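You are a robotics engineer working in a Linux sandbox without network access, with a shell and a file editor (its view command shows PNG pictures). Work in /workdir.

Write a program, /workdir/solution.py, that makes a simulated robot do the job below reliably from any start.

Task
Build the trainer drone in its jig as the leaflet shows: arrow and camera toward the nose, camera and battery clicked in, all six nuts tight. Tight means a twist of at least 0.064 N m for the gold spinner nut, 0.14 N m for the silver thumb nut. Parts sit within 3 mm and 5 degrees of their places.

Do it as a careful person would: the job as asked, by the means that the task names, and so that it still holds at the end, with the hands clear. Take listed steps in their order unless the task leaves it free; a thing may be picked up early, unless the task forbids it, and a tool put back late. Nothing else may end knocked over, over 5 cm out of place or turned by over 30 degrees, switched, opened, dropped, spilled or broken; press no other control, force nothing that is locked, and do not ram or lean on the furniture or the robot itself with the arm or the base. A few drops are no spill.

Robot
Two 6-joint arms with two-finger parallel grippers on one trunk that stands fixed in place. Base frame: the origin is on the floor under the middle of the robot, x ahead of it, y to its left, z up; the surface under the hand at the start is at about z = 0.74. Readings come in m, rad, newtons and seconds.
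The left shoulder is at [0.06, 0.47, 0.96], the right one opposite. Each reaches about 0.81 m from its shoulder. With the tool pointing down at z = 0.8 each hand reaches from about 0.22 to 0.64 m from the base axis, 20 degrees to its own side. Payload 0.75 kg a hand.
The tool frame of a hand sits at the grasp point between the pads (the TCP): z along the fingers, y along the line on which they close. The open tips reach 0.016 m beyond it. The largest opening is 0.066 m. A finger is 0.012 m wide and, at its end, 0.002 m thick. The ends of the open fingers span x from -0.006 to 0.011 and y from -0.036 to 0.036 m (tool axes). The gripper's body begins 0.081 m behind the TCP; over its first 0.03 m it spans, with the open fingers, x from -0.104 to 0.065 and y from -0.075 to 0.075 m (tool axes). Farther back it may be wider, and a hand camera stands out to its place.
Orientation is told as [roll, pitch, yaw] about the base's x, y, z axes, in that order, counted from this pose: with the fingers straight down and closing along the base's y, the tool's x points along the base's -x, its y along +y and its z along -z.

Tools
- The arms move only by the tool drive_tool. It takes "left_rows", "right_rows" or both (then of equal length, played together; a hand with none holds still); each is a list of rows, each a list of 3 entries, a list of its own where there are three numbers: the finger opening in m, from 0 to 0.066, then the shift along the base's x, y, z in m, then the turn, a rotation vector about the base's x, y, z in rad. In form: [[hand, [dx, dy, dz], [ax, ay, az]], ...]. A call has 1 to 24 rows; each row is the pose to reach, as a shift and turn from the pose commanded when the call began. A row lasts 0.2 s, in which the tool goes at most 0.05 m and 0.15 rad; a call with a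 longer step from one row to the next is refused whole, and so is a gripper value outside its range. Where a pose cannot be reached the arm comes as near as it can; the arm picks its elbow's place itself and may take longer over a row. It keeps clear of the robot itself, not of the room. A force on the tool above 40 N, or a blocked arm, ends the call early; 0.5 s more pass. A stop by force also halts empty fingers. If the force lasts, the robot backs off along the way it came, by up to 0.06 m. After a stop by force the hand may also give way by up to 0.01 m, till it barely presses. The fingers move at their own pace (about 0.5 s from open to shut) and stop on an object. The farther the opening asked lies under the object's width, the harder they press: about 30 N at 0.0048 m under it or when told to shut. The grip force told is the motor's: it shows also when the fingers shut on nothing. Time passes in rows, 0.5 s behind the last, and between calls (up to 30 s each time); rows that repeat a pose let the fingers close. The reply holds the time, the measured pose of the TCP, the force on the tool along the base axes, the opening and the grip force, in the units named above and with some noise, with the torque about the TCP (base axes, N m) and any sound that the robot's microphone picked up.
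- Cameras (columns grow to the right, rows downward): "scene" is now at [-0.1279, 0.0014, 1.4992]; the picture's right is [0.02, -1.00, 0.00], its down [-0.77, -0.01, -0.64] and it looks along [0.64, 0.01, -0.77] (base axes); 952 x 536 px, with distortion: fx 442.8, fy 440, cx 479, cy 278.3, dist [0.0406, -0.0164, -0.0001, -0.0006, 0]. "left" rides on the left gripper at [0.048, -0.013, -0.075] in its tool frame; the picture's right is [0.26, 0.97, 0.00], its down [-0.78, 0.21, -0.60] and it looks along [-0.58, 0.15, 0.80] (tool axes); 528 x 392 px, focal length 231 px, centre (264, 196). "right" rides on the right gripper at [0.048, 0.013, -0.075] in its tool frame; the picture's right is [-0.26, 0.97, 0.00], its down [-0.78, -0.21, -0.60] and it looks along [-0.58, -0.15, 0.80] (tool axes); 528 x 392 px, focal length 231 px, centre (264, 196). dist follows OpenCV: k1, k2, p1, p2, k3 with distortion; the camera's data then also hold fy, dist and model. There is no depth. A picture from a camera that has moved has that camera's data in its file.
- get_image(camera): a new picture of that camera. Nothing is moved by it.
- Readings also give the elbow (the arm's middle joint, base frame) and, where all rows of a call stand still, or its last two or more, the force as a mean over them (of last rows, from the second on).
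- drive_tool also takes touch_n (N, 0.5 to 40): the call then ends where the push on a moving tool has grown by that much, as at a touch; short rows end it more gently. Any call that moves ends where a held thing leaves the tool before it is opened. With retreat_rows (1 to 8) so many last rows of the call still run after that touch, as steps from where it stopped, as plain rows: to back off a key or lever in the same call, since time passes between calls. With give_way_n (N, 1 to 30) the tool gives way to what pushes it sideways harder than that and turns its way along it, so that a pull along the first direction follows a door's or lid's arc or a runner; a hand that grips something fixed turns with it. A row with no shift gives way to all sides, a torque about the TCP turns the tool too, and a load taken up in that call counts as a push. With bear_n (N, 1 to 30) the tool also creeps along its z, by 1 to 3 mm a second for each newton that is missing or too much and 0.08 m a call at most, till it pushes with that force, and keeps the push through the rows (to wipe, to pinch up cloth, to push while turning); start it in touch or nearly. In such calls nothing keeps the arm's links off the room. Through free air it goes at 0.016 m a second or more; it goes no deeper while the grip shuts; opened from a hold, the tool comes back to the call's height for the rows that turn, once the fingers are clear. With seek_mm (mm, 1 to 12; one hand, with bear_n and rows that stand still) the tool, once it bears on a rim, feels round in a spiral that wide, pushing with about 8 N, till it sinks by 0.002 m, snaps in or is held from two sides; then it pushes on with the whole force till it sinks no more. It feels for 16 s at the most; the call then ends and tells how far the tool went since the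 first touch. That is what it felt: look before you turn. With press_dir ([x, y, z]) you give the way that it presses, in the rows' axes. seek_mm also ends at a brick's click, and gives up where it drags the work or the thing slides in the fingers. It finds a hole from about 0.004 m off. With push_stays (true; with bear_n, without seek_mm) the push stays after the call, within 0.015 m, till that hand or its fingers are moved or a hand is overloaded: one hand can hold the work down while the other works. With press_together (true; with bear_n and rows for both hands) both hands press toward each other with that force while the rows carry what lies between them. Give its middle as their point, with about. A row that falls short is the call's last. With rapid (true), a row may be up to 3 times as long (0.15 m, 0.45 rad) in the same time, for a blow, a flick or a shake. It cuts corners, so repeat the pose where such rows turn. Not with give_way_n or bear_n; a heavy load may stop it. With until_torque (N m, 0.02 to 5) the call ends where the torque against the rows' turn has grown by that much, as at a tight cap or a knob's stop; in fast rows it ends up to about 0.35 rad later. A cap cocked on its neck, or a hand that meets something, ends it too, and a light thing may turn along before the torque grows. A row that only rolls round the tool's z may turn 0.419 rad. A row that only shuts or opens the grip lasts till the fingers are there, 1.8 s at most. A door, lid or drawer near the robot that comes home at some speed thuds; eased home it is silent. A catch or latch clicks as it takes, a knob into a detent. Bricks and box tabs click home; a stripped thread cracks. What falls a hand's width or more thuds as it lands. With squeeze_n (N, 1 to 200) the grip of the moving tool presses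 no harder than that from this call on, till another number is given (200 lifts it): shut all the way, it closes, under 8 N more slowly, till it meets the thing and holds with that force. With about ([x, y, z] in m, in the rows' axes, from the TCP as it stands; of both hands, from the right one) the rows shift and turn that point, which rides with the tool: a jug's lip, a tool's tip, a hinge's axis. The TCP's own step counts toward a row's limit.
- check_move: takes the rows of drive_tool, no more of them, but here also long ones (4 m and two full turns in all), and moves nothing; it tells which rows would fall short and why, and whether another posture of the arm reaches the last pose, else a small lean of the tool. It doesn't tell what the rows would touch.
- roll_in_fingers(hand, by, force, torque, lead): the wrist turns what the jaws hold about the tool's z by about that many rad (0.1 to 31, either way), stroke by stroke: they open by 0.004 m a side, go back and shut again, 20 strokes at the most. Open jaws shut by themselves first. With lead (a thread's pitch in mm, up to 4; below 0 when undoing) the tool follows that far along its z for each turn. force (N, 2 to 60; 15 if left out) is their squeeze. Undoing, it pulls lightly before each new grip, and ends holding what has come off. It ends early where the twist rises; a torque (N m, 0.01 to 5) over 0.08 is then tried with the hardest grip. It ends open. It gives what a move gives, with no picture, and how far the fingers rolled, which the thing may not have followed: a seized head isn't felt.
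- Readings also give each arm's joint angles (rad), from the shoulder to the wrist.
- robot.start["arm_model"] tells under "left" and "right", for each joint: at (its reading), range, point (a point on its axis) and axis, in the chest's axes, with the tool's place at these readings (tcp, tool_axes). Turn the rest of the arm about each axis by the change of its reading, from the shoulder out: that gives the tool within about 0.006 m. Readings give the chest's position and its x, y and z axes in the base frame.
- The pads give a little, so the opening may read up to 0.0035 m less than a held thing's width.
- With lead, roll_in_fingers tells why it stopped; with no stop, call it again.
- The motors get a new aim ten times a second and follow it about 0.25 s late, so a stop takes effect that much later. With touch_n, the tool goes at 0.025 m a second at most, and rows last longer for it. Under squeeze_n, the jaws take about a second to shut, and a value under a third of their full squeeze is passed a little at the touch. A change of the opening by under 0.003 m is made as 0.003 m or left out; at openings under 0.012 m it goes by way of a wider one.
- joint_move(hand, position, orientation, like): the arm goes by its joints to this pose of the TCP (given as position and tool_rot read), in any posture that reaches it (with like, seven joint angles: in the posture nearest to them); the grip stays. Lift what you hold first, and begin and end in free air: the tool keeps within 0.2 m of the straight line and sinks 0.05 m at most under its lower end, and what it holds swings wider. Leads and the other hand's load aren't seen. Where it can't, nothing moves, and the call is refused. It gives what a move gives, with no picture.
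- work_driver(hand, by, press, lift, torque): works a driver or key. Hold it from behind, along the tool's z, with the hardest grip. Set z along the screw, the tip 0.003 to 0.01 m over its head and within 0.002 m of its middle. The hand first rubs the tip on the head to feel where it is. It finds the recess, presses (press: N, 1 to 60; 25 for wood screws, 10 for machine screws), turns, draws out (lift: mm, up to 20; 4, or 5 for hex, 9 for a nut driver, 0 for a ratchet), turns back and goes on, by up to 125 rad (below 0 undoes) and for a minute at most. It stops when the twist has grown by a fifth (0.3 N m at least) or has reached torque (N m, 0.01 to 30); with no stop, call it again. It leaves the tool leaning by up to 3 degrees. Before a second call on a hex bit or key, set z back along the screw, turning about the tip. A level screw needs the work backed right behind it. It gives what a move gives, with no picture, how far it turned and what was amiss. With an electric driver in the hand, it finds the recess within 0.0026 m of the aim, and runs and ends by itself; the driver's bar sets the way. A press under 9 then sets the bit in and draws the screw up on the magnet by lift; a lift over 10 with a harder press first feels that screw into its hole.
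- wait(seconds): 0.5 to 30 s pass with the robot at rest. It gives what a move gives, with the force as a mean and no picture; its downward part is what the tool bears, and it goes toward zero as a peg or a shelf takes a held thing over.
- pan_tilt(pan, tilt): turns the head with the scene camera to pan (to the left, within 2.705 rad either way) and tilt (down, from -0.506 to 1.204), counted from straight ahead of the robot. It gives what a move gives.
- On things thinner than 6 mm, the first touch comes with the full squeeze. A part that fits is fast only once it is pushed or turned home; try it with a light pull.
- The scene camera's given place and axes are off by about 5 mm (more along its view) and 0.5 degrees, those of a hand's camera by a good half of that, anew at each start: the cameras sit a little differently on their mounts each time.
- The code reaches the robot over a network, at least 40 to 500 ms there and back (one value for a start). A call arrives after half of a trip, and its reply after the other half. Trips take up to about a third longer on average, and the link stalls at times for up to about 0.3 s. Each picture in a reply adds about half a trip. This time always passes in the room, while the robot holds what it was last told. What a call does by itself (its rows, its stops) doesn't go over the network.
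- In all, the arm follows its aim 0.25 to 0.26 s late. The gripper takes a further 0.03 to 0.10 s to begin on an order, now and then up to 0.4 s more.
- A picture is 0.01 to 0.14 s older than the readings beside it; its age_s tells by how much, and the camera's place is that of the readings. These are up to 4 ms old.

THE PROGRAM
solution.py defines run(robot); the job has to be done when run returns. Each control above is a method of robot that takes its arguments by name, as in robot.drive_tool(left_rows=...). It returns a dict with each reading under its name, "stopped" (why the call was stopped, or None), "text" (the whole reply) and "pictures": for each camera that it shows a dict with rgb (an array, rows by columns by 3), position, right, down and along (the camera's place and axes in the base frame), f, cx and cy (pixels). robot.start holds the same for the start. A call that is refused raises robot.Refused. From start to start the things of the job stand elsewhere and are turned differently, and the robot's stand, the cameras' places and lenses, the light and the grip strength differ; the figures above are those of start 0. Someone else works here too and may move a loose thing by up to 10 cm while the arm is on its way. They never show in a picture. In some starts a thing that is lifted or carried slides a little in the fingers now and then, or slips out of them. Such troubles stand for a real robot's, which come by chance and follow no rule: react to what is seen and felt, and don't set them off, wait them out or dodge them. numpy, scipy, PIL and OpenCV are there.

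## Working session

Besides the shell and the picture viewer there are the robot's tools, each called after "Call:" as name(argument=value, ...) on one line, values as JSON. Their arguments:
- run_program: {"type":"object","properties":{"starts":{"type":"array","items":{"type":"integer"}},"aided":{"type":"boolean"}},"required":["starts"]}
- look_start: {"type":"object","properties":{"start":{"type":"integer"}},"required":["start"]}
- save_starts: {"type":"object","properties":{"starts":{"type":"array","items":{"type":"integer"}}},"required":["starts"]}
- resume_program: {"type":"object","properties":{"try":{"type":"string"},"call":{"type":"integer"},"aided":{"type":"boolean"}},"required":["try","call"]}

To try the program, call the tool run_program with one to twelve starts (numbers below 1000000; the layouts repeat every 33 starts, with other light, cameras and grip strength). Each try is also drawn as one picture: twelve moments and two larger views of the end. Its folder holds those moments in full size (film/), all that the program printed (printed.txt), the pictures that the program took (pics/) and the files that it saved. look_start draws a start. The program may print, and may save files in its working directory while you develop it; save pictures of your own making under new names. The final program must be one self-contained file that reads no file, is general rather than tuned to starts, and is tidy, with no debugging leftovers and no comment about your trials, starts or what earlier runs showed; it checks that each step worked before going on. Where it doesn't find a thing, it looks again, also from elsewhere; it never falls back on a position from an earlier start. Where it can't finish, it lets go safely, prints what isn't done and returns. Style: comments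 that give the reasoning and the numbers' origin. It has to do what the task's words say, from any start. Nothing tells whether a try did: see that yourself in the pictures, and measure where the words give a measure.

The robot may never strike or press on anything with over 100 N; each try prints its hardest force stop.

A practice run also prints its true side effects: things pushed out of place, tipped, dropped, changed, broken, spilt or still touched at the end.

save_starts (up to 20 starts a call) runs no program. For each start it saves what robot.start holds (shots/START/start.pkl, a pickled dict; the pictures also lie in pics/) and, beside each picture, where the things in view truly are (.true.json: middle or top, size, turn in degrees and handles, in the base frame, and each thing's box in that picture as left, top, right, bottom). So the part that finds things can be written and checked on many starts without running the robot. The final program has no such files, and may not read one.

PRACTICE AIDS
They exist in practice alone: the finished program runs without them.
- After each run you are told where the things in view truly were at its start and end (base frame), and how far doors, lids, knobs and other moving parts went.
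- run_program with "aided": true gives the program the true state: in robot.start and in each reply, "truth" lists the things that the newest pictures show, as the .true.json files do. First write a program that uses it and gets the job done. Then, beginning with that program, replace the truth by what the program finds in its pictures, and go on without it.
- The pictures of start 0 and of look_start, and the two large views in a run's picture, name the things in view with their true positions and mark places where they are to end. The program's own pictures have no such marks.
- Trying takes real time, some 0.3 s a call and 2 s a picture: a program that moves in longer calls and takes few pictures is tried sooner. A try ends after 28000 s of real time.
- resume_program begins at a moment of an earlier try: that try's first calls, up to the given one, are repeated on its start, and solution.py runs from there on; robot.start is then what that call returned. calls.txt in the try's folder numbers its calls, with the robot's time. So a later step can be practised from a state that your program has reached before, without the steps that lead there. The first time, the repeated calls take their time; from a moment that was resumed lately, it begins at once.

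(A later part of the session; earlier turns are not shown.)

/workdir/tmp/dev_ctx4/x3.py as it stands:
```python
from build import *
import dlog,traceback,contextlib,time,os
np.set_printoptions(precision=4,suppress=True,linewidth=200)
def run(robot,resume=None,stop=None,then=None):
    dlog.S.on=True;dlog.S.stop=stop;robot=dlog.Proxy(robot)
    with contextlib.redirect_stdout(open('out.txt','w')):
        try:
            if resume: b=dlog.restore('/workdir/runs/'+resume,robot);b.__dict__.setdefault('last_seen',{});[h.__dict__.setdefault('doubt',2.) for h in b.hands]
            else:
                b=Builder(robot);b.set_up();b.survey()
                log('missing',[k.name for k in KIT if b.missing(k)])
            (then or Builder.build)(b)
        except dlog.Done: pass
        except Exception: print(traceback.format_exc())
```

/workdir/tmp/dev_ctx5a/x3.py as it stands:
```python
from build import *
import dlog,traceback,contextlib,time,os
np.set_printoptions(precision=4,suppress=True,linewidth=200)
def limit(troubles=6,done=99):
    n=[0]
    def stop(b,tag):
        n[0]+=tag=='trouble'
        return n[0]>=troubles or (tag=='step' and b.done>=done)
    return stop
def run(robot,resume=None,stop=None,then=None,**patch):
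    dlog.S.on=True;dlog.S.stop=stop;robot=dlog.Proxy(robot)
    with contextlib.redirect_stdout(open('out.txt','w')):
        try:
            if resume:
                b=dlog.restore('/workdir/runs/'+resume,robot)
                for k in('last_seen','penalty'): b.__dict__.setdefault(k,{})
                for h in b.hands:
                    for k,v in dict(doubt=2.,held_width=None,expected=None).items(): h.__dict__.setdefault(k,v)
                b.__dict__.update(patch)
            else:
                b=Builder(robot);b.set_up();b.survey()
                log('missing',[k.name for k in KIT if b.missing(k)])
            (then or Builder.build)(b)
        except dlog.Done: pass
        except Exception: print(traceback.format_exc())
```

```bash
cd /workdir; cat solution.py; ls dev; wc dev/*.py
```

```text
import sys;sys.path.insert(0,'/workdir/dev')
import x3
def run(robot): x3.run(robot,'037_start0/marks/908.pkl',stop=x3.limit(4,18))
__pycache__
arm.py
bench.py
build.py
calib.py
dbg.py
dlog.py
ex.py
find.py
fitter.py
geo.py
hand.py
kin.py
paints.py
parts.py
plan.py
pm.py
screw.py
shape.py
view.py
work.py
x1.py
x2.py
x3.py
x4.py
x5.py
x6.py
x7.py
x8.py
    56    552   3194 dev/arm.py
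   206   1349  10495 dev/bench.py
   195   1128  10112 dev/build.py
   122    824   6016 dev/calib.py
    62    225   4277 dev/dbg.py
    51    210   2845 dev/dlog.py
    45    141   2539 dev/ex.py
   113    804   6461 dev/find.py
   184   1264  10025 dev/fitter.py
    78    226   1518 dev/geo.py
   228   1286  10280 dev/hand.py
    28     71   1478 dev/kin.py
    62    387   2375 dev/paints.py
   231   1987  12797 dev/parts.py
   320   2512  16931 dev/plan.py
    79    195   5972 dev/pm.py
   186   1288   9927 dev/screw.py
    94    637   4779 dev/shape.py
   190   1297   9887 dev/view.py
   254   1632  13469 dev/work.py
    60    170   3979 dev/x1.py
    26     60   1593 dev/x2.py
    28     78   1331 dev/x3.py
    48    149   2763 dev/x4.py
   100    222   6577 dev/x5.py
    41     80   2112 dev/x6.py
    81    235   6172 dev/x7.py
    27     94   1793 dev/x8.py
  3195  19103 171697 total
```

```bash
cd /workdir/dev; cat geo.py arm.py hand.py
```

```text
import copy
import math

import cv2
import numpy as np
from scipy.spatial.transform import Rotation

from dlog import log, note, mark, show, truth  #D
MM = 0.001
UP = np.array([0.0, 0.0, 1.0])


def rot_x(a):
    c, s = math.cos(a), math.sin(a)
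    return np.array([[1.0, 0, 0], [0, c, -s], [0, s, c]])


def rot_y(a):
    c, s = math.cos(a), math.sin(a)
    return np.array([[c, 0, s], [0, 1.0, 0], [-s, 0, c]])


def rot_z(a):
    c, s = math.cos(a), math.sin(a)
    return np.array([[c, -s, 0], [s, c, 0], [0, 0, 1.0]])


def rot(vector):
    return cv2.Rodrigues(np.array(vector, float))[0]


def turn_of(R):
    return Rotation.from_matrix(R[:3, :3]).as_rotvec()


def pose(R=None, p=(0, 0, 0)):
    T = np.eye(4)
    if R is not None:
        T[:3, :3] = R
    T[:3, 3] = p
    return T


def inv(T):
    return pose(T[:3, :3].T, -T[:3, :3].T @ T[:3, 3])


def apply(T, points):
    return np.asarray(points) @ T[:3, :3].T + T[:3, 3]


def shifted(T, d):
    return pose(T[:3, :3], T[:3, 3] + d)


def turned(T, R, centre):
    """T turned by R about a point, both given in T's parent frame."""
    return pose(R @ T[:3, :3], R @ (T[:3, 3] - centre) + centre)


def yaw_of(T):
    return math.atan2(T[1, 0] - T[0, 1], T[0, 0] + T[1, 1])


def tilt_of(T):
    return math.acos(min(1.0, max(-1.0, T[2, 2])))


def wrap(a, period=2 * math.pi):
    return (a + period / 2) % period - period / 2


def norm(v):
    return np.linalg.norm(v, axis=-1)


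def unit(v):
    return v / np.maximum(norm(v), 1e-12)[..., None]
from parts import *
#--
# Both arms, from robot.start["arm_model"]: waist, shoulder, elbow, forearm roll, wrist pitch, wrist roll.
SHOULDER = {'left': np.array([0.0598, 0.47, 0.96]), 'right': np.array([0.0598, -0.47, 0.96])}
MIRROR = {'left': -1, 'right': 1}
UPPER_ARM, CRANK, FOREARM, WRIST = math.hypot(0.3, 0.06), math.atan2(0.06, 0.3), 0.3, 0.2
# The joints' ranges, less a margin for their offsets and slack. The elbow and the wrist also keep a bend, as
# near a straight joint a small step of the tool is a large one for the arm.
LOWEST = np.array([-1.2, -0.9, 0.58, -2.0, 0.25, -2.95])
HIGHEST = np.array([1.9, 1.19, 2.6, 2.0, 2.1, 2.95])
# No aim goes beyond these: the robot would give up on it, and the commanded pose would be lost.
STOPS = LOWEST - (0.02, 0.1, 0.16, 0.1, 0.1, 0.1), HIGHEST + (0.1, 0.026, 0.1, 0.1, 0.1, 0.1)
DOWN = np.diag([-1.0, 1.0, -1.0])
WIDEST = 0.066


def forward(side, q):
    s = MIRROR[side]
    upper = rot_z(s * q[0]) @ rot_y(q[1])
    fore = upper @ rot_y(q[2])
    R = fore @ rot_z(s * q[3]) @ rot_y(q[4]) @ rot_z(s * q[5])
    return pose(R, SHOULDER[side] + upper @ (0.06, 0, 0.3) + fore[:, 2] * FOREARM + R[:, 2] * WRIST)


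def inverse(side, T):
    """The joint angles for one tool pose or a stack of them. Out of reach, the elbow comes out straight."""
    s, R = MIRROR[side], T[..., :3, :3]
    w = T[..., :3, 3] - R[..., 2] * WRIST - SHOULDER[side]
    d = np.clip(norm(w), 0.05, UPPER_ARM + FOREARM - 1e-9)
    waist = np.arctan2(w[..., 1], w[..., 0])
    shoulder = (np.arctan2(norm(w[..., :2]), w[..., 2]) - CRANK
                - np.arccos((UPPER_ARM ** 2 + d ** 2 - FOREARM ** 2) / (2 * UPPER_ARM * d)))
    elbow = CRANK + np.arccos((d ** 2 - UPPER_ARM ** 2 - FOREARM ** 2) / (2 * UPPER_ARM * FOREARM))
    ca, sa, cb, sb = (f(a)[..., None] for a in (waist, shoulder + elbow) for f in (np.cos, np.sin))
    out, y = ca * R[..., 0, :] + sa * R[..., 1, :], ca * R[..., 1, :] - sa * R[..., 0, :]
    x, z = cb * out - sb * R[..., 2, :], sb * out + cb * R[..., 2, :]
    return np.stack([s * waist, shoulder, elbow, s * np.arctan2(y[..., 2], x[..., 2]),
                     np.arccos(np.clip(z[..., 2], -1, 1)), s * np.arctan2(z[..., 1], -z[..., 0])], -1)


def tool_turn(heading, lean):
    """The tool leaning from straight down toward a heading, with its camera on the low side."""
    return rot_z(heading) @ rot_y(-lean) @ DOWN


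# A finger in sections along the tool's z: z, then its x and its y (from the inner face of the tip), in mm.
FINGER_SECTIONS = np.array([(16, -1.75, 8.19, 0, 1.17), (-28, -18.1, 16.8, 4.53, 20.6), (-42, -23.3, 19.8, 6.0, 25.5),
                            (-62, -31, 22, 8.0, 27.5), (-82, -22, 21, 9.0, 28)])


def finger_solids(width):
    rings = [[(x0, y0, z), (x1, y0, z), (x1, y1, z), (x0, y1, z)] for z, x0, x1, y0, y1 in FINGER_SECTIONS]
    one = [loft(low, high, FINGER) for high, low in zip(rings, rings[1:])]
    one += moved([rod(0, 0, 7, 26, 9.5, FINGER, sides=12)], pose(rot_x(-math.pi / 2), (17.5 * MM, 0, -52 * MM)))
    one = moved(one, pose(None, (0, width / 2, 0)))
    return one + [(low[::-1] * (1, -1, 1), high[::-1] * (1, -1, 1), paint, smooth) for low, high, paint, smooth in one]
from find import *
#--
# The point of the pads that is set on a hold: 3 mm up from the fingertips, in the middle of their width.
PAD = np.array([3.0, 0, 13.0]) * MM


class Trouble(Exception):
    """Something did not go as it should; the step is to be looked at afresh."""


class Stopped(Trouble):
    """The robot ended a move early: by force, by torque, or because the load left the fingers."""


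def reachable(q):
    return np.all((q > LOWEST) & (q < HIGHEST), -1)


def between(A, B, share):
    return pose(rot(share * turn_of(B[:3, :3] @ A[:3, :3].T)) @ A[:3, :3], A[:3, 3] + share * (B[:3, 3] - A[:3, 3]))


def gap(A, B):
    """How far apart two poses are: in m, and in rad."""
    return norm(A[:3, 3] - B[:3, 3]), norm(turn_of(A[:3, :3] @ B[:3, :3].T))


class Hand:
    """One arm, steered by where its tool truly is: the joints' readings plus their calibrated offsets."""

    def __init__(self, robot, side):
        self.robot, self.side, self.clicked = robot, side, False
        self.calibrate(np.zeros(15))
        self.take(robot.start)
        self.opening = WIDEST
        self.lose_aim()
        self.told_mount = self.mount = inv(self.reading) @ camera_pose(robot.start['pictures'][side])
        self.white = self.load = self.expected = self.held_width = None

    def calibrate(self, errors):
        """errors: the joints' offsets, a shift of the shoulder, and a shift and a turn of the tool on its wrist."""
        self.errors, self.offsets = errors, errors[:6]
        self.base, self.tip = pose(None, errors[6:9]), pose(rot(errors[12:]), errors[9:12])

    def tool_at(self, q):
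        return self.base @ forward(self.side, q) @ self.tip

    def joints_for(self, T):
        return inverse(self.side, inv(self.base) @ T @ inv(self.tip))

    def take(self, reply):
        side = self.side
        turn = Rotation.from_euler('xyz', reply[side + '_tool_rot']).as_matrix()
        self.reading = pose(turn @ DOWN, reply[side + '_position'])
        self.width, self.reply = reply[side + '_width'], reply
        self.clicked = self.clicked or self.heard('snap', 'click')

    @property
    def q(self):
        return inverse(self.side, self.reading) + self.offsets

    @property
    def T(self):
        return self.tool_at(self.q)

    def lag(self, q, way):
        """How far each joint comes to rest from its aim, after moving up (way 1), down (-1) or not at all (0).

        Sag and friction were measured in free air; the shoulder's both grow with the reach.
        """
        reach = norm(forward(self.side, q)[:2, 3] - SHOULDER[self.side][:2])
        sag = np.array([0, 7 + 40 * reach, 5, -1, 0.5, 0]) / 1000
        friction = np.array([2.5, 11 + 18 * reach, 5, 2, 4.5, 2.2]) / 1000
        return sag - way * friction

    def send(self, steps, **options):
        """Plays a list of steps, each an aim for the joints or an opening."""
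        todo, last = [], self.aim
        for step in steps:
            T = last
            if np.isscalar(step):
                self.opening = float(np.clip(step, 0, WIDEST))
            else:
                T = forward(self.side, np.clip(step - self.offsets, *STOPS))
            shift, turn = gap(T, last)
            # A row may take 0.05 m and 0.15 rad.
            count = int(max(shift / 0.049, turn / 0.148)) + 1
            todo += [(self.opening, between(last, T, (k + 1) / count)) for k in range(count)]
            last = T
        for first in range(0, len(todo), 24):
            chunk = todo[first:first + 24]
            rows = [[opening, (T[:3, 3] - self.aim[:3, 3]).tolist(), turn_of(T[:3, :3] @ self.aim[:3, :3].T).tolist()]
                    for opening, T in chunk]
            self.take(self.robot.drive_tool(**{self.side + '_rows': rows}, **options))
            self.opening, self.aim = chunk[-1]
            if self.reply['stopped']:
                self.lose_aim()
                raise Stopped(f'the {self.side} hand was stopped: {self.reply["stopped"]}')

    def lose_aim(self):
        """At the start and after a stop, the pose last commanded is known only to lie within the joints' slack."""
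        self.aim, self.doubt = forward(self.side, self.idle(self.q) - self.offsets), 20.0

    def learn_aim(self, q):
        """Corrects the belief in the commanded pose by where a free move to q has ended.

        doubt is the belief's variance in units of a move's own scatter, which is about 1 mm.
        """
        meant = forward(self.side, q - self.offsets)
        self.doubt = max(self.doubt + 0.05, gap(meant, self.reading)[0] / (2 * MM) - 1.5)
        gain = self.doubt / (self.doubt + 1)
        near = between(meant, self.reading, gain)
        self.aim = pose(near[:3, :3] @ meant[:3, :3].T @ self.aim[:3, :3], self.aim[:3, 3] + near[:3, 3] - meant[:3, 3])
        self.doubt *= 1 - gain

    def jump(self, q):
        """A joint move, which works from any posture and sets the commanded pose outright."""
        aim = self.idle(q) - self.offsets
        T = forward(self.side, aim)
        self.take(self.robot.joint_move(hand=self.side, position=T[:3, 3].tolist(), like=np.insert(aim, 2, 0).tolist(),
                                        orientation=Rotation.from_matrix(T[:3, :3] @ DOWN).as_euler('xyz').tolist()))
        self.aim, self.doubt = T, 2.0

    def leads(self, path):
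        """Aims that take the joints along a path, each leading by the joint's lag. The first takes up the slack."""
        moves, way, aims = np.ptp(path, axis=0) > 0.0008, np.zeros(6), []
        for q, step in zip(path, np.gradient(path, axis=0)):
            way = np.where(moves & (abs(step) > 1e-5), np.sign(step), way)
            aims.append(q - self.lag(q, way if aims else 0.8 * way))
        return aims

    def idle(self, q):
        """The aim that leaves the joints at q in the middle of their slack."""
        return q - self.lag(q, np.zeros(6))

    def follow(self, path, free=True):
        """Takes the joints along a path and waits two rows for them to arrive. free: it is to end touching nothing."""
        aims = self.leads(np.vstack([self.q, path]))
        self.send([*aims, aims[-1], aims[-1]])
        if free:
            self.learn_aim(path[-1])

    def line(self, goal, speed=0.1, start=None):
        """Joint angles along the straight way to a pose, row by row, slowing toward the end."""
        start = self.T if start is None else start
        shift, turn = gap(goal, start)
        rows = int(1.5 * max(shift, 0.2 * turn) / (0.2 * speed)) + 1
        shares = np.sin(np.arange(1, rows + 1) / rows * math.pi / 2)
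        return self.joints_for(np.array([between(start, goal, s) for s in shares]))

    def go(self, goal, speed=0.1, free=True):
        self.follow(self.line(goal, speed), free)

    def swing(self, q, start=None):
        """Joint angles along the way to q that turns all joints evenly."""
        start = self.q if start is None else start
        rows = int(np.max(abs(q - start) / (0.06, 0.06, 0.09, 0.12, 0.12, 0.125))) + 2
        return start + (q - start) * (np.arange(1, rows + 1) / rows)[:, None]

    def settle(self, goal):
        """Nudges the pads, twice at the most, to within a millimetre of a goal. Returns how far off they still are."""
        for _ in range(2):
            miss = apply(self.T, PAD) - apply(goal, PAD)
            log('  settle', miss * 1e3)  #D
            if max(norm(miss[:2]), abs(miss[2])) < MM:
                break
            self.go(goal, 0.03)
        return norm(apply(self.T, PAD) - apply(goal, PAD))

    def bear(self, newtons):
        """Presses straight down with a force for some three seconds."""
        try:
            self.send([self.opening] * 12, bear_n=newtons, press_dir=[0, 0, -1])
        except Stopped:
            if not self.clicked:
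                raise
        log('bear', newtons, self.T[:3, 3] * 1e3, np.array(self.reply[self.side + '_wrist_force']))  #D
        self.lose_aim()

    def heard(self, *sounds):
        return any(sound in line for line in self.reply.get('text', '').splitlines() if line.startswith('heard') for sound in sounds)

    def grips(self, width):
        """Whether the shut fingers have a thing of about that width between them. The pads give by up to 3.5 mm."""
        return min(width - 3.7 * MM, 0.7 * width) < self.width < width + 6 * MM

    def look(self):
        return Shot(self, self.robot.get_image(camera=self.side)['pictures'][self.side])

    def viewpoint(self, target, distance, R, uv=(264, 80)):
        """The tool's pose, turned by R, from which its camera shows a point at a pixel and a distance."""
        ray = unit(np.array([(uv[0] - 264) / 231, (uv[1] - 196) / 231, 1]))
        return pose(R, target - R @ apply(self.mount, ray * distance))


def table_colour(view):
    """The bare table fills most of the bench in any picture; the brighter half of it is out of the shadows."""
    grid = np.stack([*np.meshgrid(np.arange(0.28, 0.72, 0.01), np.arange(-0.5, 0.5, 0.01)), np.full((100, 44), TABLE)], -1)
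    uv = view.pixels(grid)
    colours = view.colours(uv)[view.shows(uv)]
    light = colours.mean(1)
    return np.median(colours[light >= np.median(light)], 0) if len(light) > 100 else None


class Shot(View):
    """A hand camera's picture, with the fingers in it marked as covered."""

    def __init__(self, hand, picture):
        super().__init__(picture, 1.0)
        self.hand, self.width = hand, hand.width
        self.joints = inverse(hand.side, self.T @ inv(hand.told_mount))
        self.fingers = Shape(finger_solids(hand.width))
        self.place()
        self.table = table_colour(self)
        if hand.white is not None:
            self.white = hand.white

    def place(self):
        """Works out the camera's pose by the hand's present calibration."""
        self.tool = self.hand.tool_at(self.joints + self.hand.offsets)
        self.T = self.tool @ self.hand.mount
        self.covered = cv2.dilate(self.mask([(self.fingers, self.tool)]), np.ones((5, 5), np.uint8))

    def bare(self, T=None):
        """The same picture with nothing marked as covered, for things that lie in front of the fingers."""
        view = copy.copy(self)
        view.covered, view.T = np.zeros_like(self.covered), self.T if T is None else T
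        return view
```

```bash
cd /workdir/dev; cat screw.py build.py x3.py dlog.py
```

```text
from fitter import *
#--
PITCH = 0.8 * MM
# For each kind of nut: how high above its seat the fingertips stay (mm), its width, the twist that counts as tight,
# and the squeeze for tightening. The pads slip at about half the squeeze times the width, which is then 1.6 times
# that twist or more, and still too little to strip the thread.
NUTS = {THUMB_NUT: (7.0, 19.6 * MM, 0.14, 24), SPINNER: (3.5, 13.8 * MM, 0.064, 17)}
# Headings are tried in steps of 4 degrees. A stroke of 32 such steps just fits in one call.
HEADING_STEP, LONGEST = math.radians(4), 32


def best_stroke(hands, room, kind, seat):
    """The hand, its first pose and the angle for a long clockwise sweep round a nut, at one lean and with ease."""
    low, width = NUTS[kind][:2]
    best = -np.inf, None, None, 0
    for hand in hands:
        headings = bearing(hand, seat[:3, 3]) - HEADING_STEP * np.arange(-67, 68)
        turns = np.array([pose(rot_z(heading), seat[:3, 3]) for heading in headings])
        for lean in np.radians(np.arange(-44, 61, 4)):
            R, drop = tool_turn(0, lean), 3 * math.cos(lean) + 5 * abs(math.sin(lean))
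            tools = turns @ pose(R, (low + drop) * MM * UP - R @ PAD)
            q, cost = hand.joints_for(tools), strain(hand, tools)
            ok = cost < 0.8
            for opening in (width, width + 7 * MM):
                ok[ok] = room.headroom(hand_at(tools[ok], opening), 1) > -MM
            steps, run = abs(np.diff(q, axis=0)), 0
            for i in range(1, len(tools)):
                run = min(run + 1, LONGEST) if ok[i] and ok[i - 1] and steps[i - 1].max() < 0.25 else 0
                # The less the shoulder has to move, the truer the stroke.
                worth = math.log(run) - 0.3 * cost[i - run:i + 1].max() - 15 * steps[i - run:i, 1].mean() if run else -np.inf
                if worth > best[0]:
                    best = worth, hand, tools[i - run], run * HEADING_STEP
    return best[1:]


class Runner:
    """Turns a nut clockwise, stroke by stroke. The tool cannot stand upright so far out, so it sweeps round a cone.

    Its poses are laid out round the nut's seat. error is how the jig appears shifted to the hand in this posture.
    """

    def __init__(self, fitter, nut, seat):
        self.fitter, self.nut, self.seat, self.error, self.centre = fitter, nut, seat, np.eye(4), np.zeros(3)
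        self.hand, first, self.sweep = best_stroke(fitter.hands, fitter.room(nut), nut.kind, seat)
        if self.hand is None:
            raise Trouble(f'no hand can turn the {nut.kind.name}')
        log('stroke', self.hand.side, math.degrees(self.sweep), 'lean', math.degrees(math.acos(-first[2, 2])) * np.sign(first[2, 0]))  #D
        _, self.width, self.tight, self.squeeze = NUTS[nut.kind]
        # Rows of 8 degrees, and three shorter ones at each end.
        count = np.arange(round(self.sweep / (2 * HEADING_STEP)) + 3)
        shares = np.cumsum(np.r_[0, np.minimum(4, 1 + np.minimum(count, count[::-1]))])
        self.shares = shares / shares[-1]
        self.laid_out = np.array([turned(first, rot_z(-self.sweep * share), seat[:3, 3]) for share in self.shares])
        self.sway = sideways(fitter.jig, seat) * (nut.kind is SPINNER)

    @property
    def tools(self):
        return pose(None, self.centre) @ self.laid_out

    @property
    def height(self):
        return self.nut.T[2, 3] - self.seat[2, 3]

    def miss(self, k):
        return apply(self.hand.T, PAD) - apply(self.tools[k], PAD)

    def approach(self):
        """Comes down round the nut at the sweep's end, and looks at it from there and from the sweep's start."""
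        hand, fitter = self.hand, self.fitter
        hand.opening = self.width + 0.013
        fitter.travel(hand, shifted(self.tools[-1], 0.025 * UP))
        shots = [hand.look()]
        self.error = fitter.locate_frame(shots, self.nut.middle, self.error)
        self.aim_at(shots, 0.3 * MM)
        hand.opening = self.width + 0.010
        hand.go(self.tools[-1], 0.04, free=False)
        shots = self.look_both_ways()
        self.error = fitter.locate_frame(shots, self.nut.middle, self.error)
        self.aim_at(shots)

    def aim_at(self, shots, rise=2 * MM):
        """Measures the nut, and centres the strokes on it. A motor arm that has swivelled is drawn back a little."""
        fitter, nut = self.fitter, self.nut
        others = [(part.kind.shape, self.error @ part.T) for part in fitter.fixtures[:1] + fitter.built if part.kind not in PROPS and part is not nut]
        sd = np.r_[0.8 * MM + 1.5 * MM * abs(self.sway[:2]), rise, 0.003, 0.003, 0.001]
        starts = [0 * UP, rise * UP, -rise * UP] + [3 * MM * self.sway, -3 * MM * self.sway] * (nut.kind is SPINNER)
        T, match, _ = max((fit(shots, nut.kind.shape, shifted(self.error @ nut.T, start), others, sd, (5, 3, 2)) for start in starts),
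                          key=lambda found: found[1])
        for shot in shots: note('nut', shot, [(nut.kind.shape, T)], others)  #D
        log('nut', self.height * 1e3, '->', show(inv(self.error @ self.seat) @ T), match, truth('nut', self.seat))  #D
        if match < 0.3:
            fitter.lose(nut)
        nut.T = pose(self.seat[:3, :3], (inv(self.error) @ T)[:3, 3])
        swivel = (nut.T - self.seat)[:3, 3] @ self.sway
        self.centre = T[:3, 3] - self.seat[:3, 3] - self.height * UP - np.clip(swivel, -MM, MM) * self.sway

    def swing_back(self):
        """Opens the fingers and goes back to the sweep's start in an arch, which keeps them off what lies below."""
        hand = self.hand
        arch = np.array([shifted(T, 4 * MM * UP * math.sin(math.pi * share) ** 0.5) for T, share in zip(self.tools, self.shares)])
        path = hand.joints_for(arch[::-1])
        back = hand.leads(path)
        hand.send([back[0], self.width + 0.009, *back[1:], back[-1], back[-1]])
        hand.learn_aim(path[-1])

    def look_both_ways(self):
        first = self.hand.look()
        self.swing_back()
        return [first, self.hand.look()]

    def get_round(self):
        """Makes sure that the open fingers stand round the nut at the sweep's start."""
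        if norm(self.miss(0)) > 2.5 * MM:
            log('  again', self.miss(0) * 1e3)  #D
            self.hand.go(shifted(self.tools[0], 0.008 * UP), 0.05)
            self.hand.go(self.tools[0], 0.04)
            if self.hand.settle(self.tools[0]) > 4 * MM:
                raise Trouble(f'the fingers do not get round the {self.nut.kind.name}')

    def stroke(self, squeeze):
        """Grips the nut and sweeps round. Returns the twist about the nut's axis that the wrist then feels."""
        hand = self.hand
        self.get_round()
        start = self.miss(0)  #D
        # The hand bears down a little while it grips, so as not to lift the drone.
        ahead = hand.leads(hand.joints_for(pose(None, -1.5 * MM * UP) @ self.tools))
        hand.send([0.0, ahead[0], *ahead, ahead[-1]], squeeze_n=squeeze)
        if abs(hand.width - self.width) > 3.5 * MM or hand.heard('crack'):
            raise Trouble(f'the {self.nut.kind.name} gives way')
        # Only the torque about the tool's own axis is nearly free of the large joints' friction.
        axis = hand.T[:3, 2]
        twist = hand.reply[hand.side + '_ft_torque'] @ axis / axis[2]
        log('  stroke', squeeze, (start * 1e3).round(1), (self.miss(-1) * 1e3).round(1), hand.width * 1e3, hand.reply[hand.side + '_grip_force'], 'tz', twist)  #D
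        return twist

    def turn(self, turns, squeeze):
        """Some strokes and a look. Returns by which share of the due drop the nut has sunk, and the twists felt."""
        strokes, before, twists = math.ceil(turns * 2 * math.pi / self.sweep), self.height, []
        for k in range(strokes):
            if k:
                self.swing_back()
            twists.append(self.stroke(squeeze))
        self.hand.send([self.width + 0.009] * 2)
        shots = self.look_both_ways()
        due = PITCH * strokes * self.sweep / (2 * math.pi)
        self.nut.T = shifted(self.nut.T, -min(due, max(before - 0.5 * MM, 0)) * UP)
        self.aim_at(shots)
        return (before - self.height) / due, twists

    def run_down(self, lowest):
        """Turns the nut down to a height with a light grip, looking after every two turns at the most."""
        stalls = 0
        while self.height > lowest + 0.3 * MM:
            sunk, twists = self.turn(min(2, (self.height - lowest) / PITCH), 10 + 3 * stalls)
            self.nut.free_twists = self.nut.free_twists + twists * int(sunk > 0.6)
            stalls += sunk < 0.4
            if stalls and self.height < 2.2 * MM:
                return
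            if stalls > 2:
                if self.height > THREAD[self.nut.kind] - MM:
                    self.fitter.unseat(self.nut)
                raise Trouble(f'the {self.nut.kind.name} does not run down')

    def tighten(self):
        """Turns on until the nut has stood still for a whole turn of the fingers, and the twist has grown enough.

        The wrist's torque is a rough gauge, so three such turns with a rising squeeze also do.
        """
        stalls = 0
        for _ in range(7):
            sunk, twists = self.turn(1.05, self.squeeze + 2 * stalls)
            twist = np.mean(twists) - np.mean(self.nut.free_twists or [0])
            log('  tighten', sunk, twist)  #D
            stalls = stalls + 1 if sunk < 0.4 else 0
            if stalls > 2 or stalls and twist > self.tight:
                return
        raise Trouble(f'the {self.nut.kind.name} does not get tight')

    def draw(self, shift):
        """Grips the nut and draws it aside."""
        hand = self.hand
        self.centre = self.centre + np.clip((self.nut.T - self.seat)[:3, 3] @ self.sway, -MM, MM) * self.sway
        self.get_round()
        hand.send([0.0] * 3, squeeze_n=10)
        hand.go(shifted(self.tools[0], shift - MM * UP), 0.02, free=False)
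        self.fitter.let_go(hand)
from screw import *
#--


class Builder(Fitter):
    """Goes through the leaflet's steps."""

    def part_of(self, step):
        return next((part for part in self.built if part.step == step), None)

    def open_seats(self):
        return [seat for step, seat in enumerate(seats_in(self.jig)) if not self.part_of(step)]

    def plan(self, part, seat):
        return next_move(self.hands, part, alike(part.kind, seat), self.room(part), self.jig, self.penalty.get(part.kind, 0.0))

    def plan_aside(self, part, keep_off=()):
        """The best carry of a part to a spot that stays free, and from where it can go on to its seat."""
        seat = next(seat for kind, seat in self.open_seats() if kind is part.kind)
        to_come = [(DISC if kind in PROPS else kind.shape, T) for kind, T in self.open_seats()]
        return by_relay(self.hands, part, alike(part.kind, shifted(seat, THREAD.get(part.kind, 0) * UP)), self.room(part),
                        Room(self.bodies(part) + to_come + list(keep_off)), self.jig, self.penalty.get(part.kind, 0.0))

    def effort(self, part, room):
        """The cost of the best grip by which a part can be picked up at all."""
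        return min(cheapest(part.kind, ease(hand, part.kind, part.T), [(room, part.T)])[0] for hand in self.hands)

    def shut_in_by(self, kind, seat):
        """A loose part that would be hard to pick up once a seat is filled, or that lies in the way of filling it."""
        body = (DISC if kind in PROPS else kind.shape), seat
        spare = [part for part in self.loose if part.kind is not kind and norm(part.middle - apply(seat, kind.shape.middle)) < 0.2]
        for part in spare:
            now, then = (self.effort(part, Room(self.bodies(part) + more)) for more in ([], [body]))
            if np.isfinite(now) and then > max(now + 0.8, 3.0):
                return part
        return None

    def in_way_of(self, part):
        """The loose part without which another could be picked up most easily."""
        near = [other for other in self.loose if other is not part and norm(other.middle - part.middle) < 0.1 + other.kind.shape.radius]
        return min(near, key=lambda other: min(self.effort(part, self.room(part, other)), 50) + norm(other.middle - part.middle), default=None)

    def next_carry(self, kind, seat):
        """The part to be carried next for a step, and a function that plans that carry."""
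        part = self.shut_in_by(kind, seat)
        if part:
            return part, lambda: self.plan_aside(part)
        parts = sorted((part for part in self.loose if part.kind is kind), key=lambda part: norm(part.middle - seat[:3, 3]))
        # A part that is on its way already, or that was put wrongly, is taken first.
        wanted = self.last_carried if self.last_carried in parts else parts[0]
        if not wanted.inspected or np.isfinite(self.effort(wanted, self.room(wanted))) or not self.in_way_of(wanted):
            return wanted, lambda: self.plan(wanted, seat)
        part = self.in_way_of(wanted)
        return part, lambda: self.plan_aside(part, [(DISC, pose(None, wanted.middle + 0.04 * UP))])

    def build_in(self, hand, part, step):
        part.step = step
        self.built.append(part)
        if hand.doubt > 3 or clearance(hand, self.room(), [hand.q]) < 0.02:
            self.lift(hand)
        if part.kind not in NUTS:
            self.check(hand, part)

    def carry(self, step):
        """Makes one carry toward filling a step's seat."""
        kind, seat = seats_in(self.jig)[step]
        seat = shifted(self.seat_on_host(kind, seat), THREAD.get(kind, 0) * UP)
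        if self.missing(kind) and (kind in self.last_seen or not any(part.kind is kind for part in self.loose)):
            self.search(kind)
        part, plan = self.next_carry(kind, seat)
        hand = plan().hand or self.nearest(part.middle)
        self.inspect(hand, part)
        home = min(alike(kind, seat), key=lambda T: gap(T, part.T)[1])
        if part.kind is kind and kind not in CLICKING and tilt_of(part.T) < 0.1 and norm(
                apply(part.T, kind.mates) - apply(home, kind.mates)).max() < (3 if kind.host else 6) * MM:
            # It slipped out of the fingers right over its seat.
            self.loose.remove(part)
            return self.build_in(hand, Part(kind, home), step)
        move = plan()
        if not np.isfinite(move.cost):
            raise Trouble(f'no hand gets at the {part.kind.name}')
        log('move', part.kind.name, move.hand.side, move.cost, move.final, show(move.goal), 'hold', grips_of(part.kind).centre[move.grip] * 1e3, 'lean', math.degrees(math.acos(-(part.T @ grips_of(part.kind).T[move.grip])[2, 2])))  #D
        if move.hand is not hand:
            self.inspect(move.hand, part)
        before = self.penalty.get(part.kind, 0.0)
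        self.take(move.hand, part, move.grip)
        mark(self, 'held')  #D
        if move.final:
            self.build_in(move.hand, self.insert(move.hand, move.goal), step)
        else:
            self.set_down(move.hand, move.goal)
            self.last_carried = self.loose[-1]
        self.penalty[part.kind] = 0.0 if move.final else before

    def fill(self, step):
        """Carries until a step's seat is filled, and returns the part in it."""
        for _ in range(8):
            if self.part_of(step):
                return self.part_of(step)
            self.carry(step)
        raise Trouble(f'the {seats_in(self.jig)[step][0].name} does not get to its place')

    def screw(self, step, tighten=True):
        """Runs a nut down, either to just short of its seat or until it is tight."""
        nut = self.fill(step)
        runner = Runner(self, nut, seats_in(self.jig)[step][1])
        runner.approach()
        runner.run_down(1.3 * MM)
        if tighten:
            runner.tighten()
            nut.tight = True
        self.lift(runner.hand)

    def true_up(self, step):
        """Tightening swivels a motor's arm on its pins. This draws it back by its nut to within 1.5 mm."""
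        nut, seat = self.part_of(step), seats_in(self.jig)[step][1]
        nut.T, way = shifted(nut.T, (seat - nut.T)[2, 3] * UP), sideways(self.jig, seat)
        for attempt in range(4):
            nut.T = self.measure(self.nearest(nut.middle), nut)[0].T
            self.swivel(self.host(SPINNER, seat), nut.T[:3, 3])
            off = (nut.T - seat)[:3, 3] @ way
            log('true up', off * 1e3, truth('nut', seat))  #D
            if abs(off) < (1.5 + 0.3 * attempt) * MM:
                return
            runner = Runner(self, nut, seat)
            runner.approach()
            runner.draw(-off * way)
            self.lift(runner.hand)
            nut.T = seat

    def seat_frame(self):
        """The frame lies loose in the jig and may have ridden up on a tab. If so, presses it down at its middle."""
        frame = self.joined(part for part in self.built if part.kind.host and part.kind not in ARMS)
        top = max(self.built, key=lambda part: part.middle[2] - norm((part.middle - self.jig[:3, 3])[:2]))
        point, corners = apply(top.T, (0, 0, top.kind.shape.high[2])), np.array([(x, y, 0.024) for x in (-0.088, 0.064) for y in (-0.028, 0.028)])
        hand = self.nearest(point)
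        for attempt in range(3):
            shots = self.pictures_of(hand, point - 0.04 * UP, 0.21, JIG.shape)
            T, match, _ = max((fit(shots, frame, self.jig @ pose(rot_y(tilt), abs(tilt) * 0.076 * UP), [], [MM, MM, 2 * MM, 0.03, 0.03, 0.02], (5, 3, 2), 400)
                               for tilt in (0, 0.03, -0.03)), key=lambda found: found[1])
            raised_by = (apply(T, corners) - apply(self.jig, corners))[:, 2].max()
            log('frame raised', raised_by * 1e3, show(inv(self.jig) @ T), match)  #D
            for shot in shots: note('frame', shot, [(frame, T)], [(JIG.shape, self.jig)])  #D
            if raised_by < (1.8 + 0.6 * attempt) * MM:
                return
            hand.opening = 0.0
            tools = np.array([pose(R, point + 6 * MM * UP - R @ PAD) for lean in np.arange(0, 1, 0.1) for R in [tool_turn(bearing(hand, point), lean)]])
            tool = tools[np.argmin(strain(hand, tools) + tools[:, 2, 2])]
            self.travel(hand, shifted(tool, 0.02 * UP))
            hand.go(tool, 0.04)
            for newtons in (12, 1):
                hand.bear(newtons)
            self.lift(hand)
        raise Trouble('the frame does not lie flat in the jig')

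    def do(self, step):
        kind, seat = seats_in(self.jig)[step]
        if kind in PROPS and not self.part_of(step):
            arm = self.host(kind, seat)
            arm.T = self.measure(self.nearest(seat[:3, 3]), arm)[0].T
        part = self.fill(step)
        if kind is SPINNER:
            if not part.tight:
                self.screw(step)
            self.true_up(step)
        elif kind is THUMB_NUT and seats_in(self.jig)[step + 1][0] is THUMB_NUT:
            # One thumb nut alone would tip the plates like a see-saw, so the first waits just short of its seat.
            self.screw(step, False)
        elif kind is THUMB_NUT:
            for k in (step, step - 1):
                if not self.fill(k).tight:
                    self.screw(k)
            self.screw(step)

    def persist(self, action, *arguments):
        """Tries something until it works, clearing up after each mishap."""
        for attempt in range(10):
            try:
                self.recover()
                if attempt and any(part.kind is BATTERY for part in self.built) and action != self.seat_frame:
                    self.seat_frame()
                return action(*arguments)
            except (Trouble, self.robot.Refused) as trouble:
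                log('TROUBLE', trouble)  #D
                mark(self, 'trouble')  #D
                why = trouble
        raise Trouble(why)

    def build(self, first=0):
        for step in range(first, len(seats_in(self.jig))):
            self.done = step  #D
            mark(self, 'step')  #D
            self.persist(self.do, step)
        self.persist(self.seat_frame)
        self.rest(self.hands)
from build import *
import dlog,traceback,contextlib,time,os
np.set_printoptions(precision=4,suppress=True,linewidth=200)
def limit(troubles=6,done=99):
    n=[0]
    def stop(b,tag):
        n[0]+=tag=='trouble'
        return n[0]>=troubles or (tag=='step' and b.done>=done)
    return stop
def run(robot,resume=None,stop=None,then=None,**patch):
    dlog.S.on=True;dlog.S.stop=stop;robot=dlog.Proxy(robot)
    with contextlib.redirect_stdout(open('out.txt','w')):
        try:
            if resume:
                b=dlog.restore('/workdir/runs/'+resume,robot)
                for k in('last_seen','penalty'): b.__dict__.setdefault(k,{})
                for h in b.hands:
                    for k,v in dict(doubt=2.,held_width=None,expected=None).items(): h.__dict__.setdefault(k,v)
                b.__dict__.update(patch);b.__dict__.setdefault('last_carried',None)
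                for h in b.hands: h.__dict__.setdefault('clicked',False)
                for i,p in enumerate(b.built):
                    if p.step is None: p.step=i
            else:
                b=Builder(robot);b.set_up();b.survey()
                log('missing',[k.name for k in KIT if b.missing(k)])
            then(b) if then else b.build(getattr(b,'done',0))
        except dlog.Done: pass
        except Exception: print(traceback.format_exc())
"""development only: logging, overlay pictures, checkpoints"""
import numpy as np,pickle,sys,time,math
class S: calls=0;n=0;on=False;truth={};clock=0;pics=True;stop=None
def show(T):
    from geo import turn_of
    return '['+' '.join(f'{x*1e3:.1f}' for x in T[:3,3])+' | '+' '.join(f'{math.degrees(x):.1f}' for x in turn_of(T))+']'
def log(*a):
    if S.on: print(f'{S.calls:4d}',*[f'{x:.2f}' if isinstance(x,float) else np.round(x,3) if isinstance(x,np.ndarray) else x for x in a],flush=True)
def note(tag,view,bodies,others=[]):
    if not(S.on and S.pics): return
    S.n+=1;import copy
    v=dict(rgb=view.rgb,white=view.white,T=view.T,f=view.f,centre=view.centre,size=view.size)
    import os;os.makedirs('notes',exist_ok=True)
    from parts import KIT,JIG,RACK,PEG_BOARD,LEAFLET
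    names={id(k.shape):k.name for k in list(KIT)+[JIG,RACK,PEG_BOARD,LEAFLET]}
    enc=lambda L:[(names.get(id(s)) or s.solids,T) for s,T in L]
    pickle.dump((v,enc(bodies),enc(others)),open(f'notes/{S.calls:04d}_{S.n:04d}_{tag.replace(" ","-")}.pkl','wb'))
class P(pickle.Pickler):
    def persistent_id(s,o):
        if type(o).__name__=='Kind': return ('kind',o.name)
        if type(o).__name__=='Proxy': return ('robot',0)
class U(pickle.Unpickler):
    def persistent_load(s,p):
        from parts import KIT,JIG,RACK,PEG_BOARD,LEAFLET
        return s.robot if p[0]=='robot' else {k.name:k for k in list(KIT)+[JIG,RACK,PEG_BOARD,LEAFLET]}[p[1]]
class Done(BaseException): pass
def mark(b,tag):
    if not S.on: return
    import os;os.makedirs('marks',exist_ok=True)
    P(open(f'marks/{S.calls}.pkl','wb')).dump(b);log('MARK',tag,f'clock {S.clock:.0f} cpu {time.process_time():.0f}')
    if S.stop and S.stop(b,tag): raise Done
def restore(path,robot):
    u=U(open(path,'rb'));u.robot=robot;S.calls=int(path.split('/')[-1][:-4]);return u.load()
class Proxy:
    def __init__(s,r): s.r=r;s.start=r.start;s.Refused=r.Refused;s.f=open('replies.txt','w')
    def __getattr__(s,name):
        def call(**k):
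            S.calls+=1
            try: o=getattr(s.r,name)(**k)
            except s.r.Refused as e: log('REFUSED',name,e);raise
            S.clock=o.get('clock',S.clock)
            if o.get('truth'): S.truth=o['truth']
            if name!='get_image': s.f.write(f'--- {S.calls} {name} { {a:b for a,b in k.items() if "rows" not in a} }\n{o["text"]}\n');s.f.flush()
            if o.get('stopped'): log('STOP',name,o['stopped'])
            for l in o['text'].split('\n'):
                if 'heard' in l: log('SOUND',l)
            return o
        return call
def truth(name,seat,near=.06):
    t=sorted([t for t in S.truth if name in t['name']],key=lambda t:math.dist(t['centre'][:2],seat[:2,3]))
    return t and math.dist(t[0]['centre'][:2],seat[:2,3])<near and (t[0]['centre'][:2],t[0]['foot_top_z'][0],t[0]['yaw'],t[0]['tilt']) or ''
```

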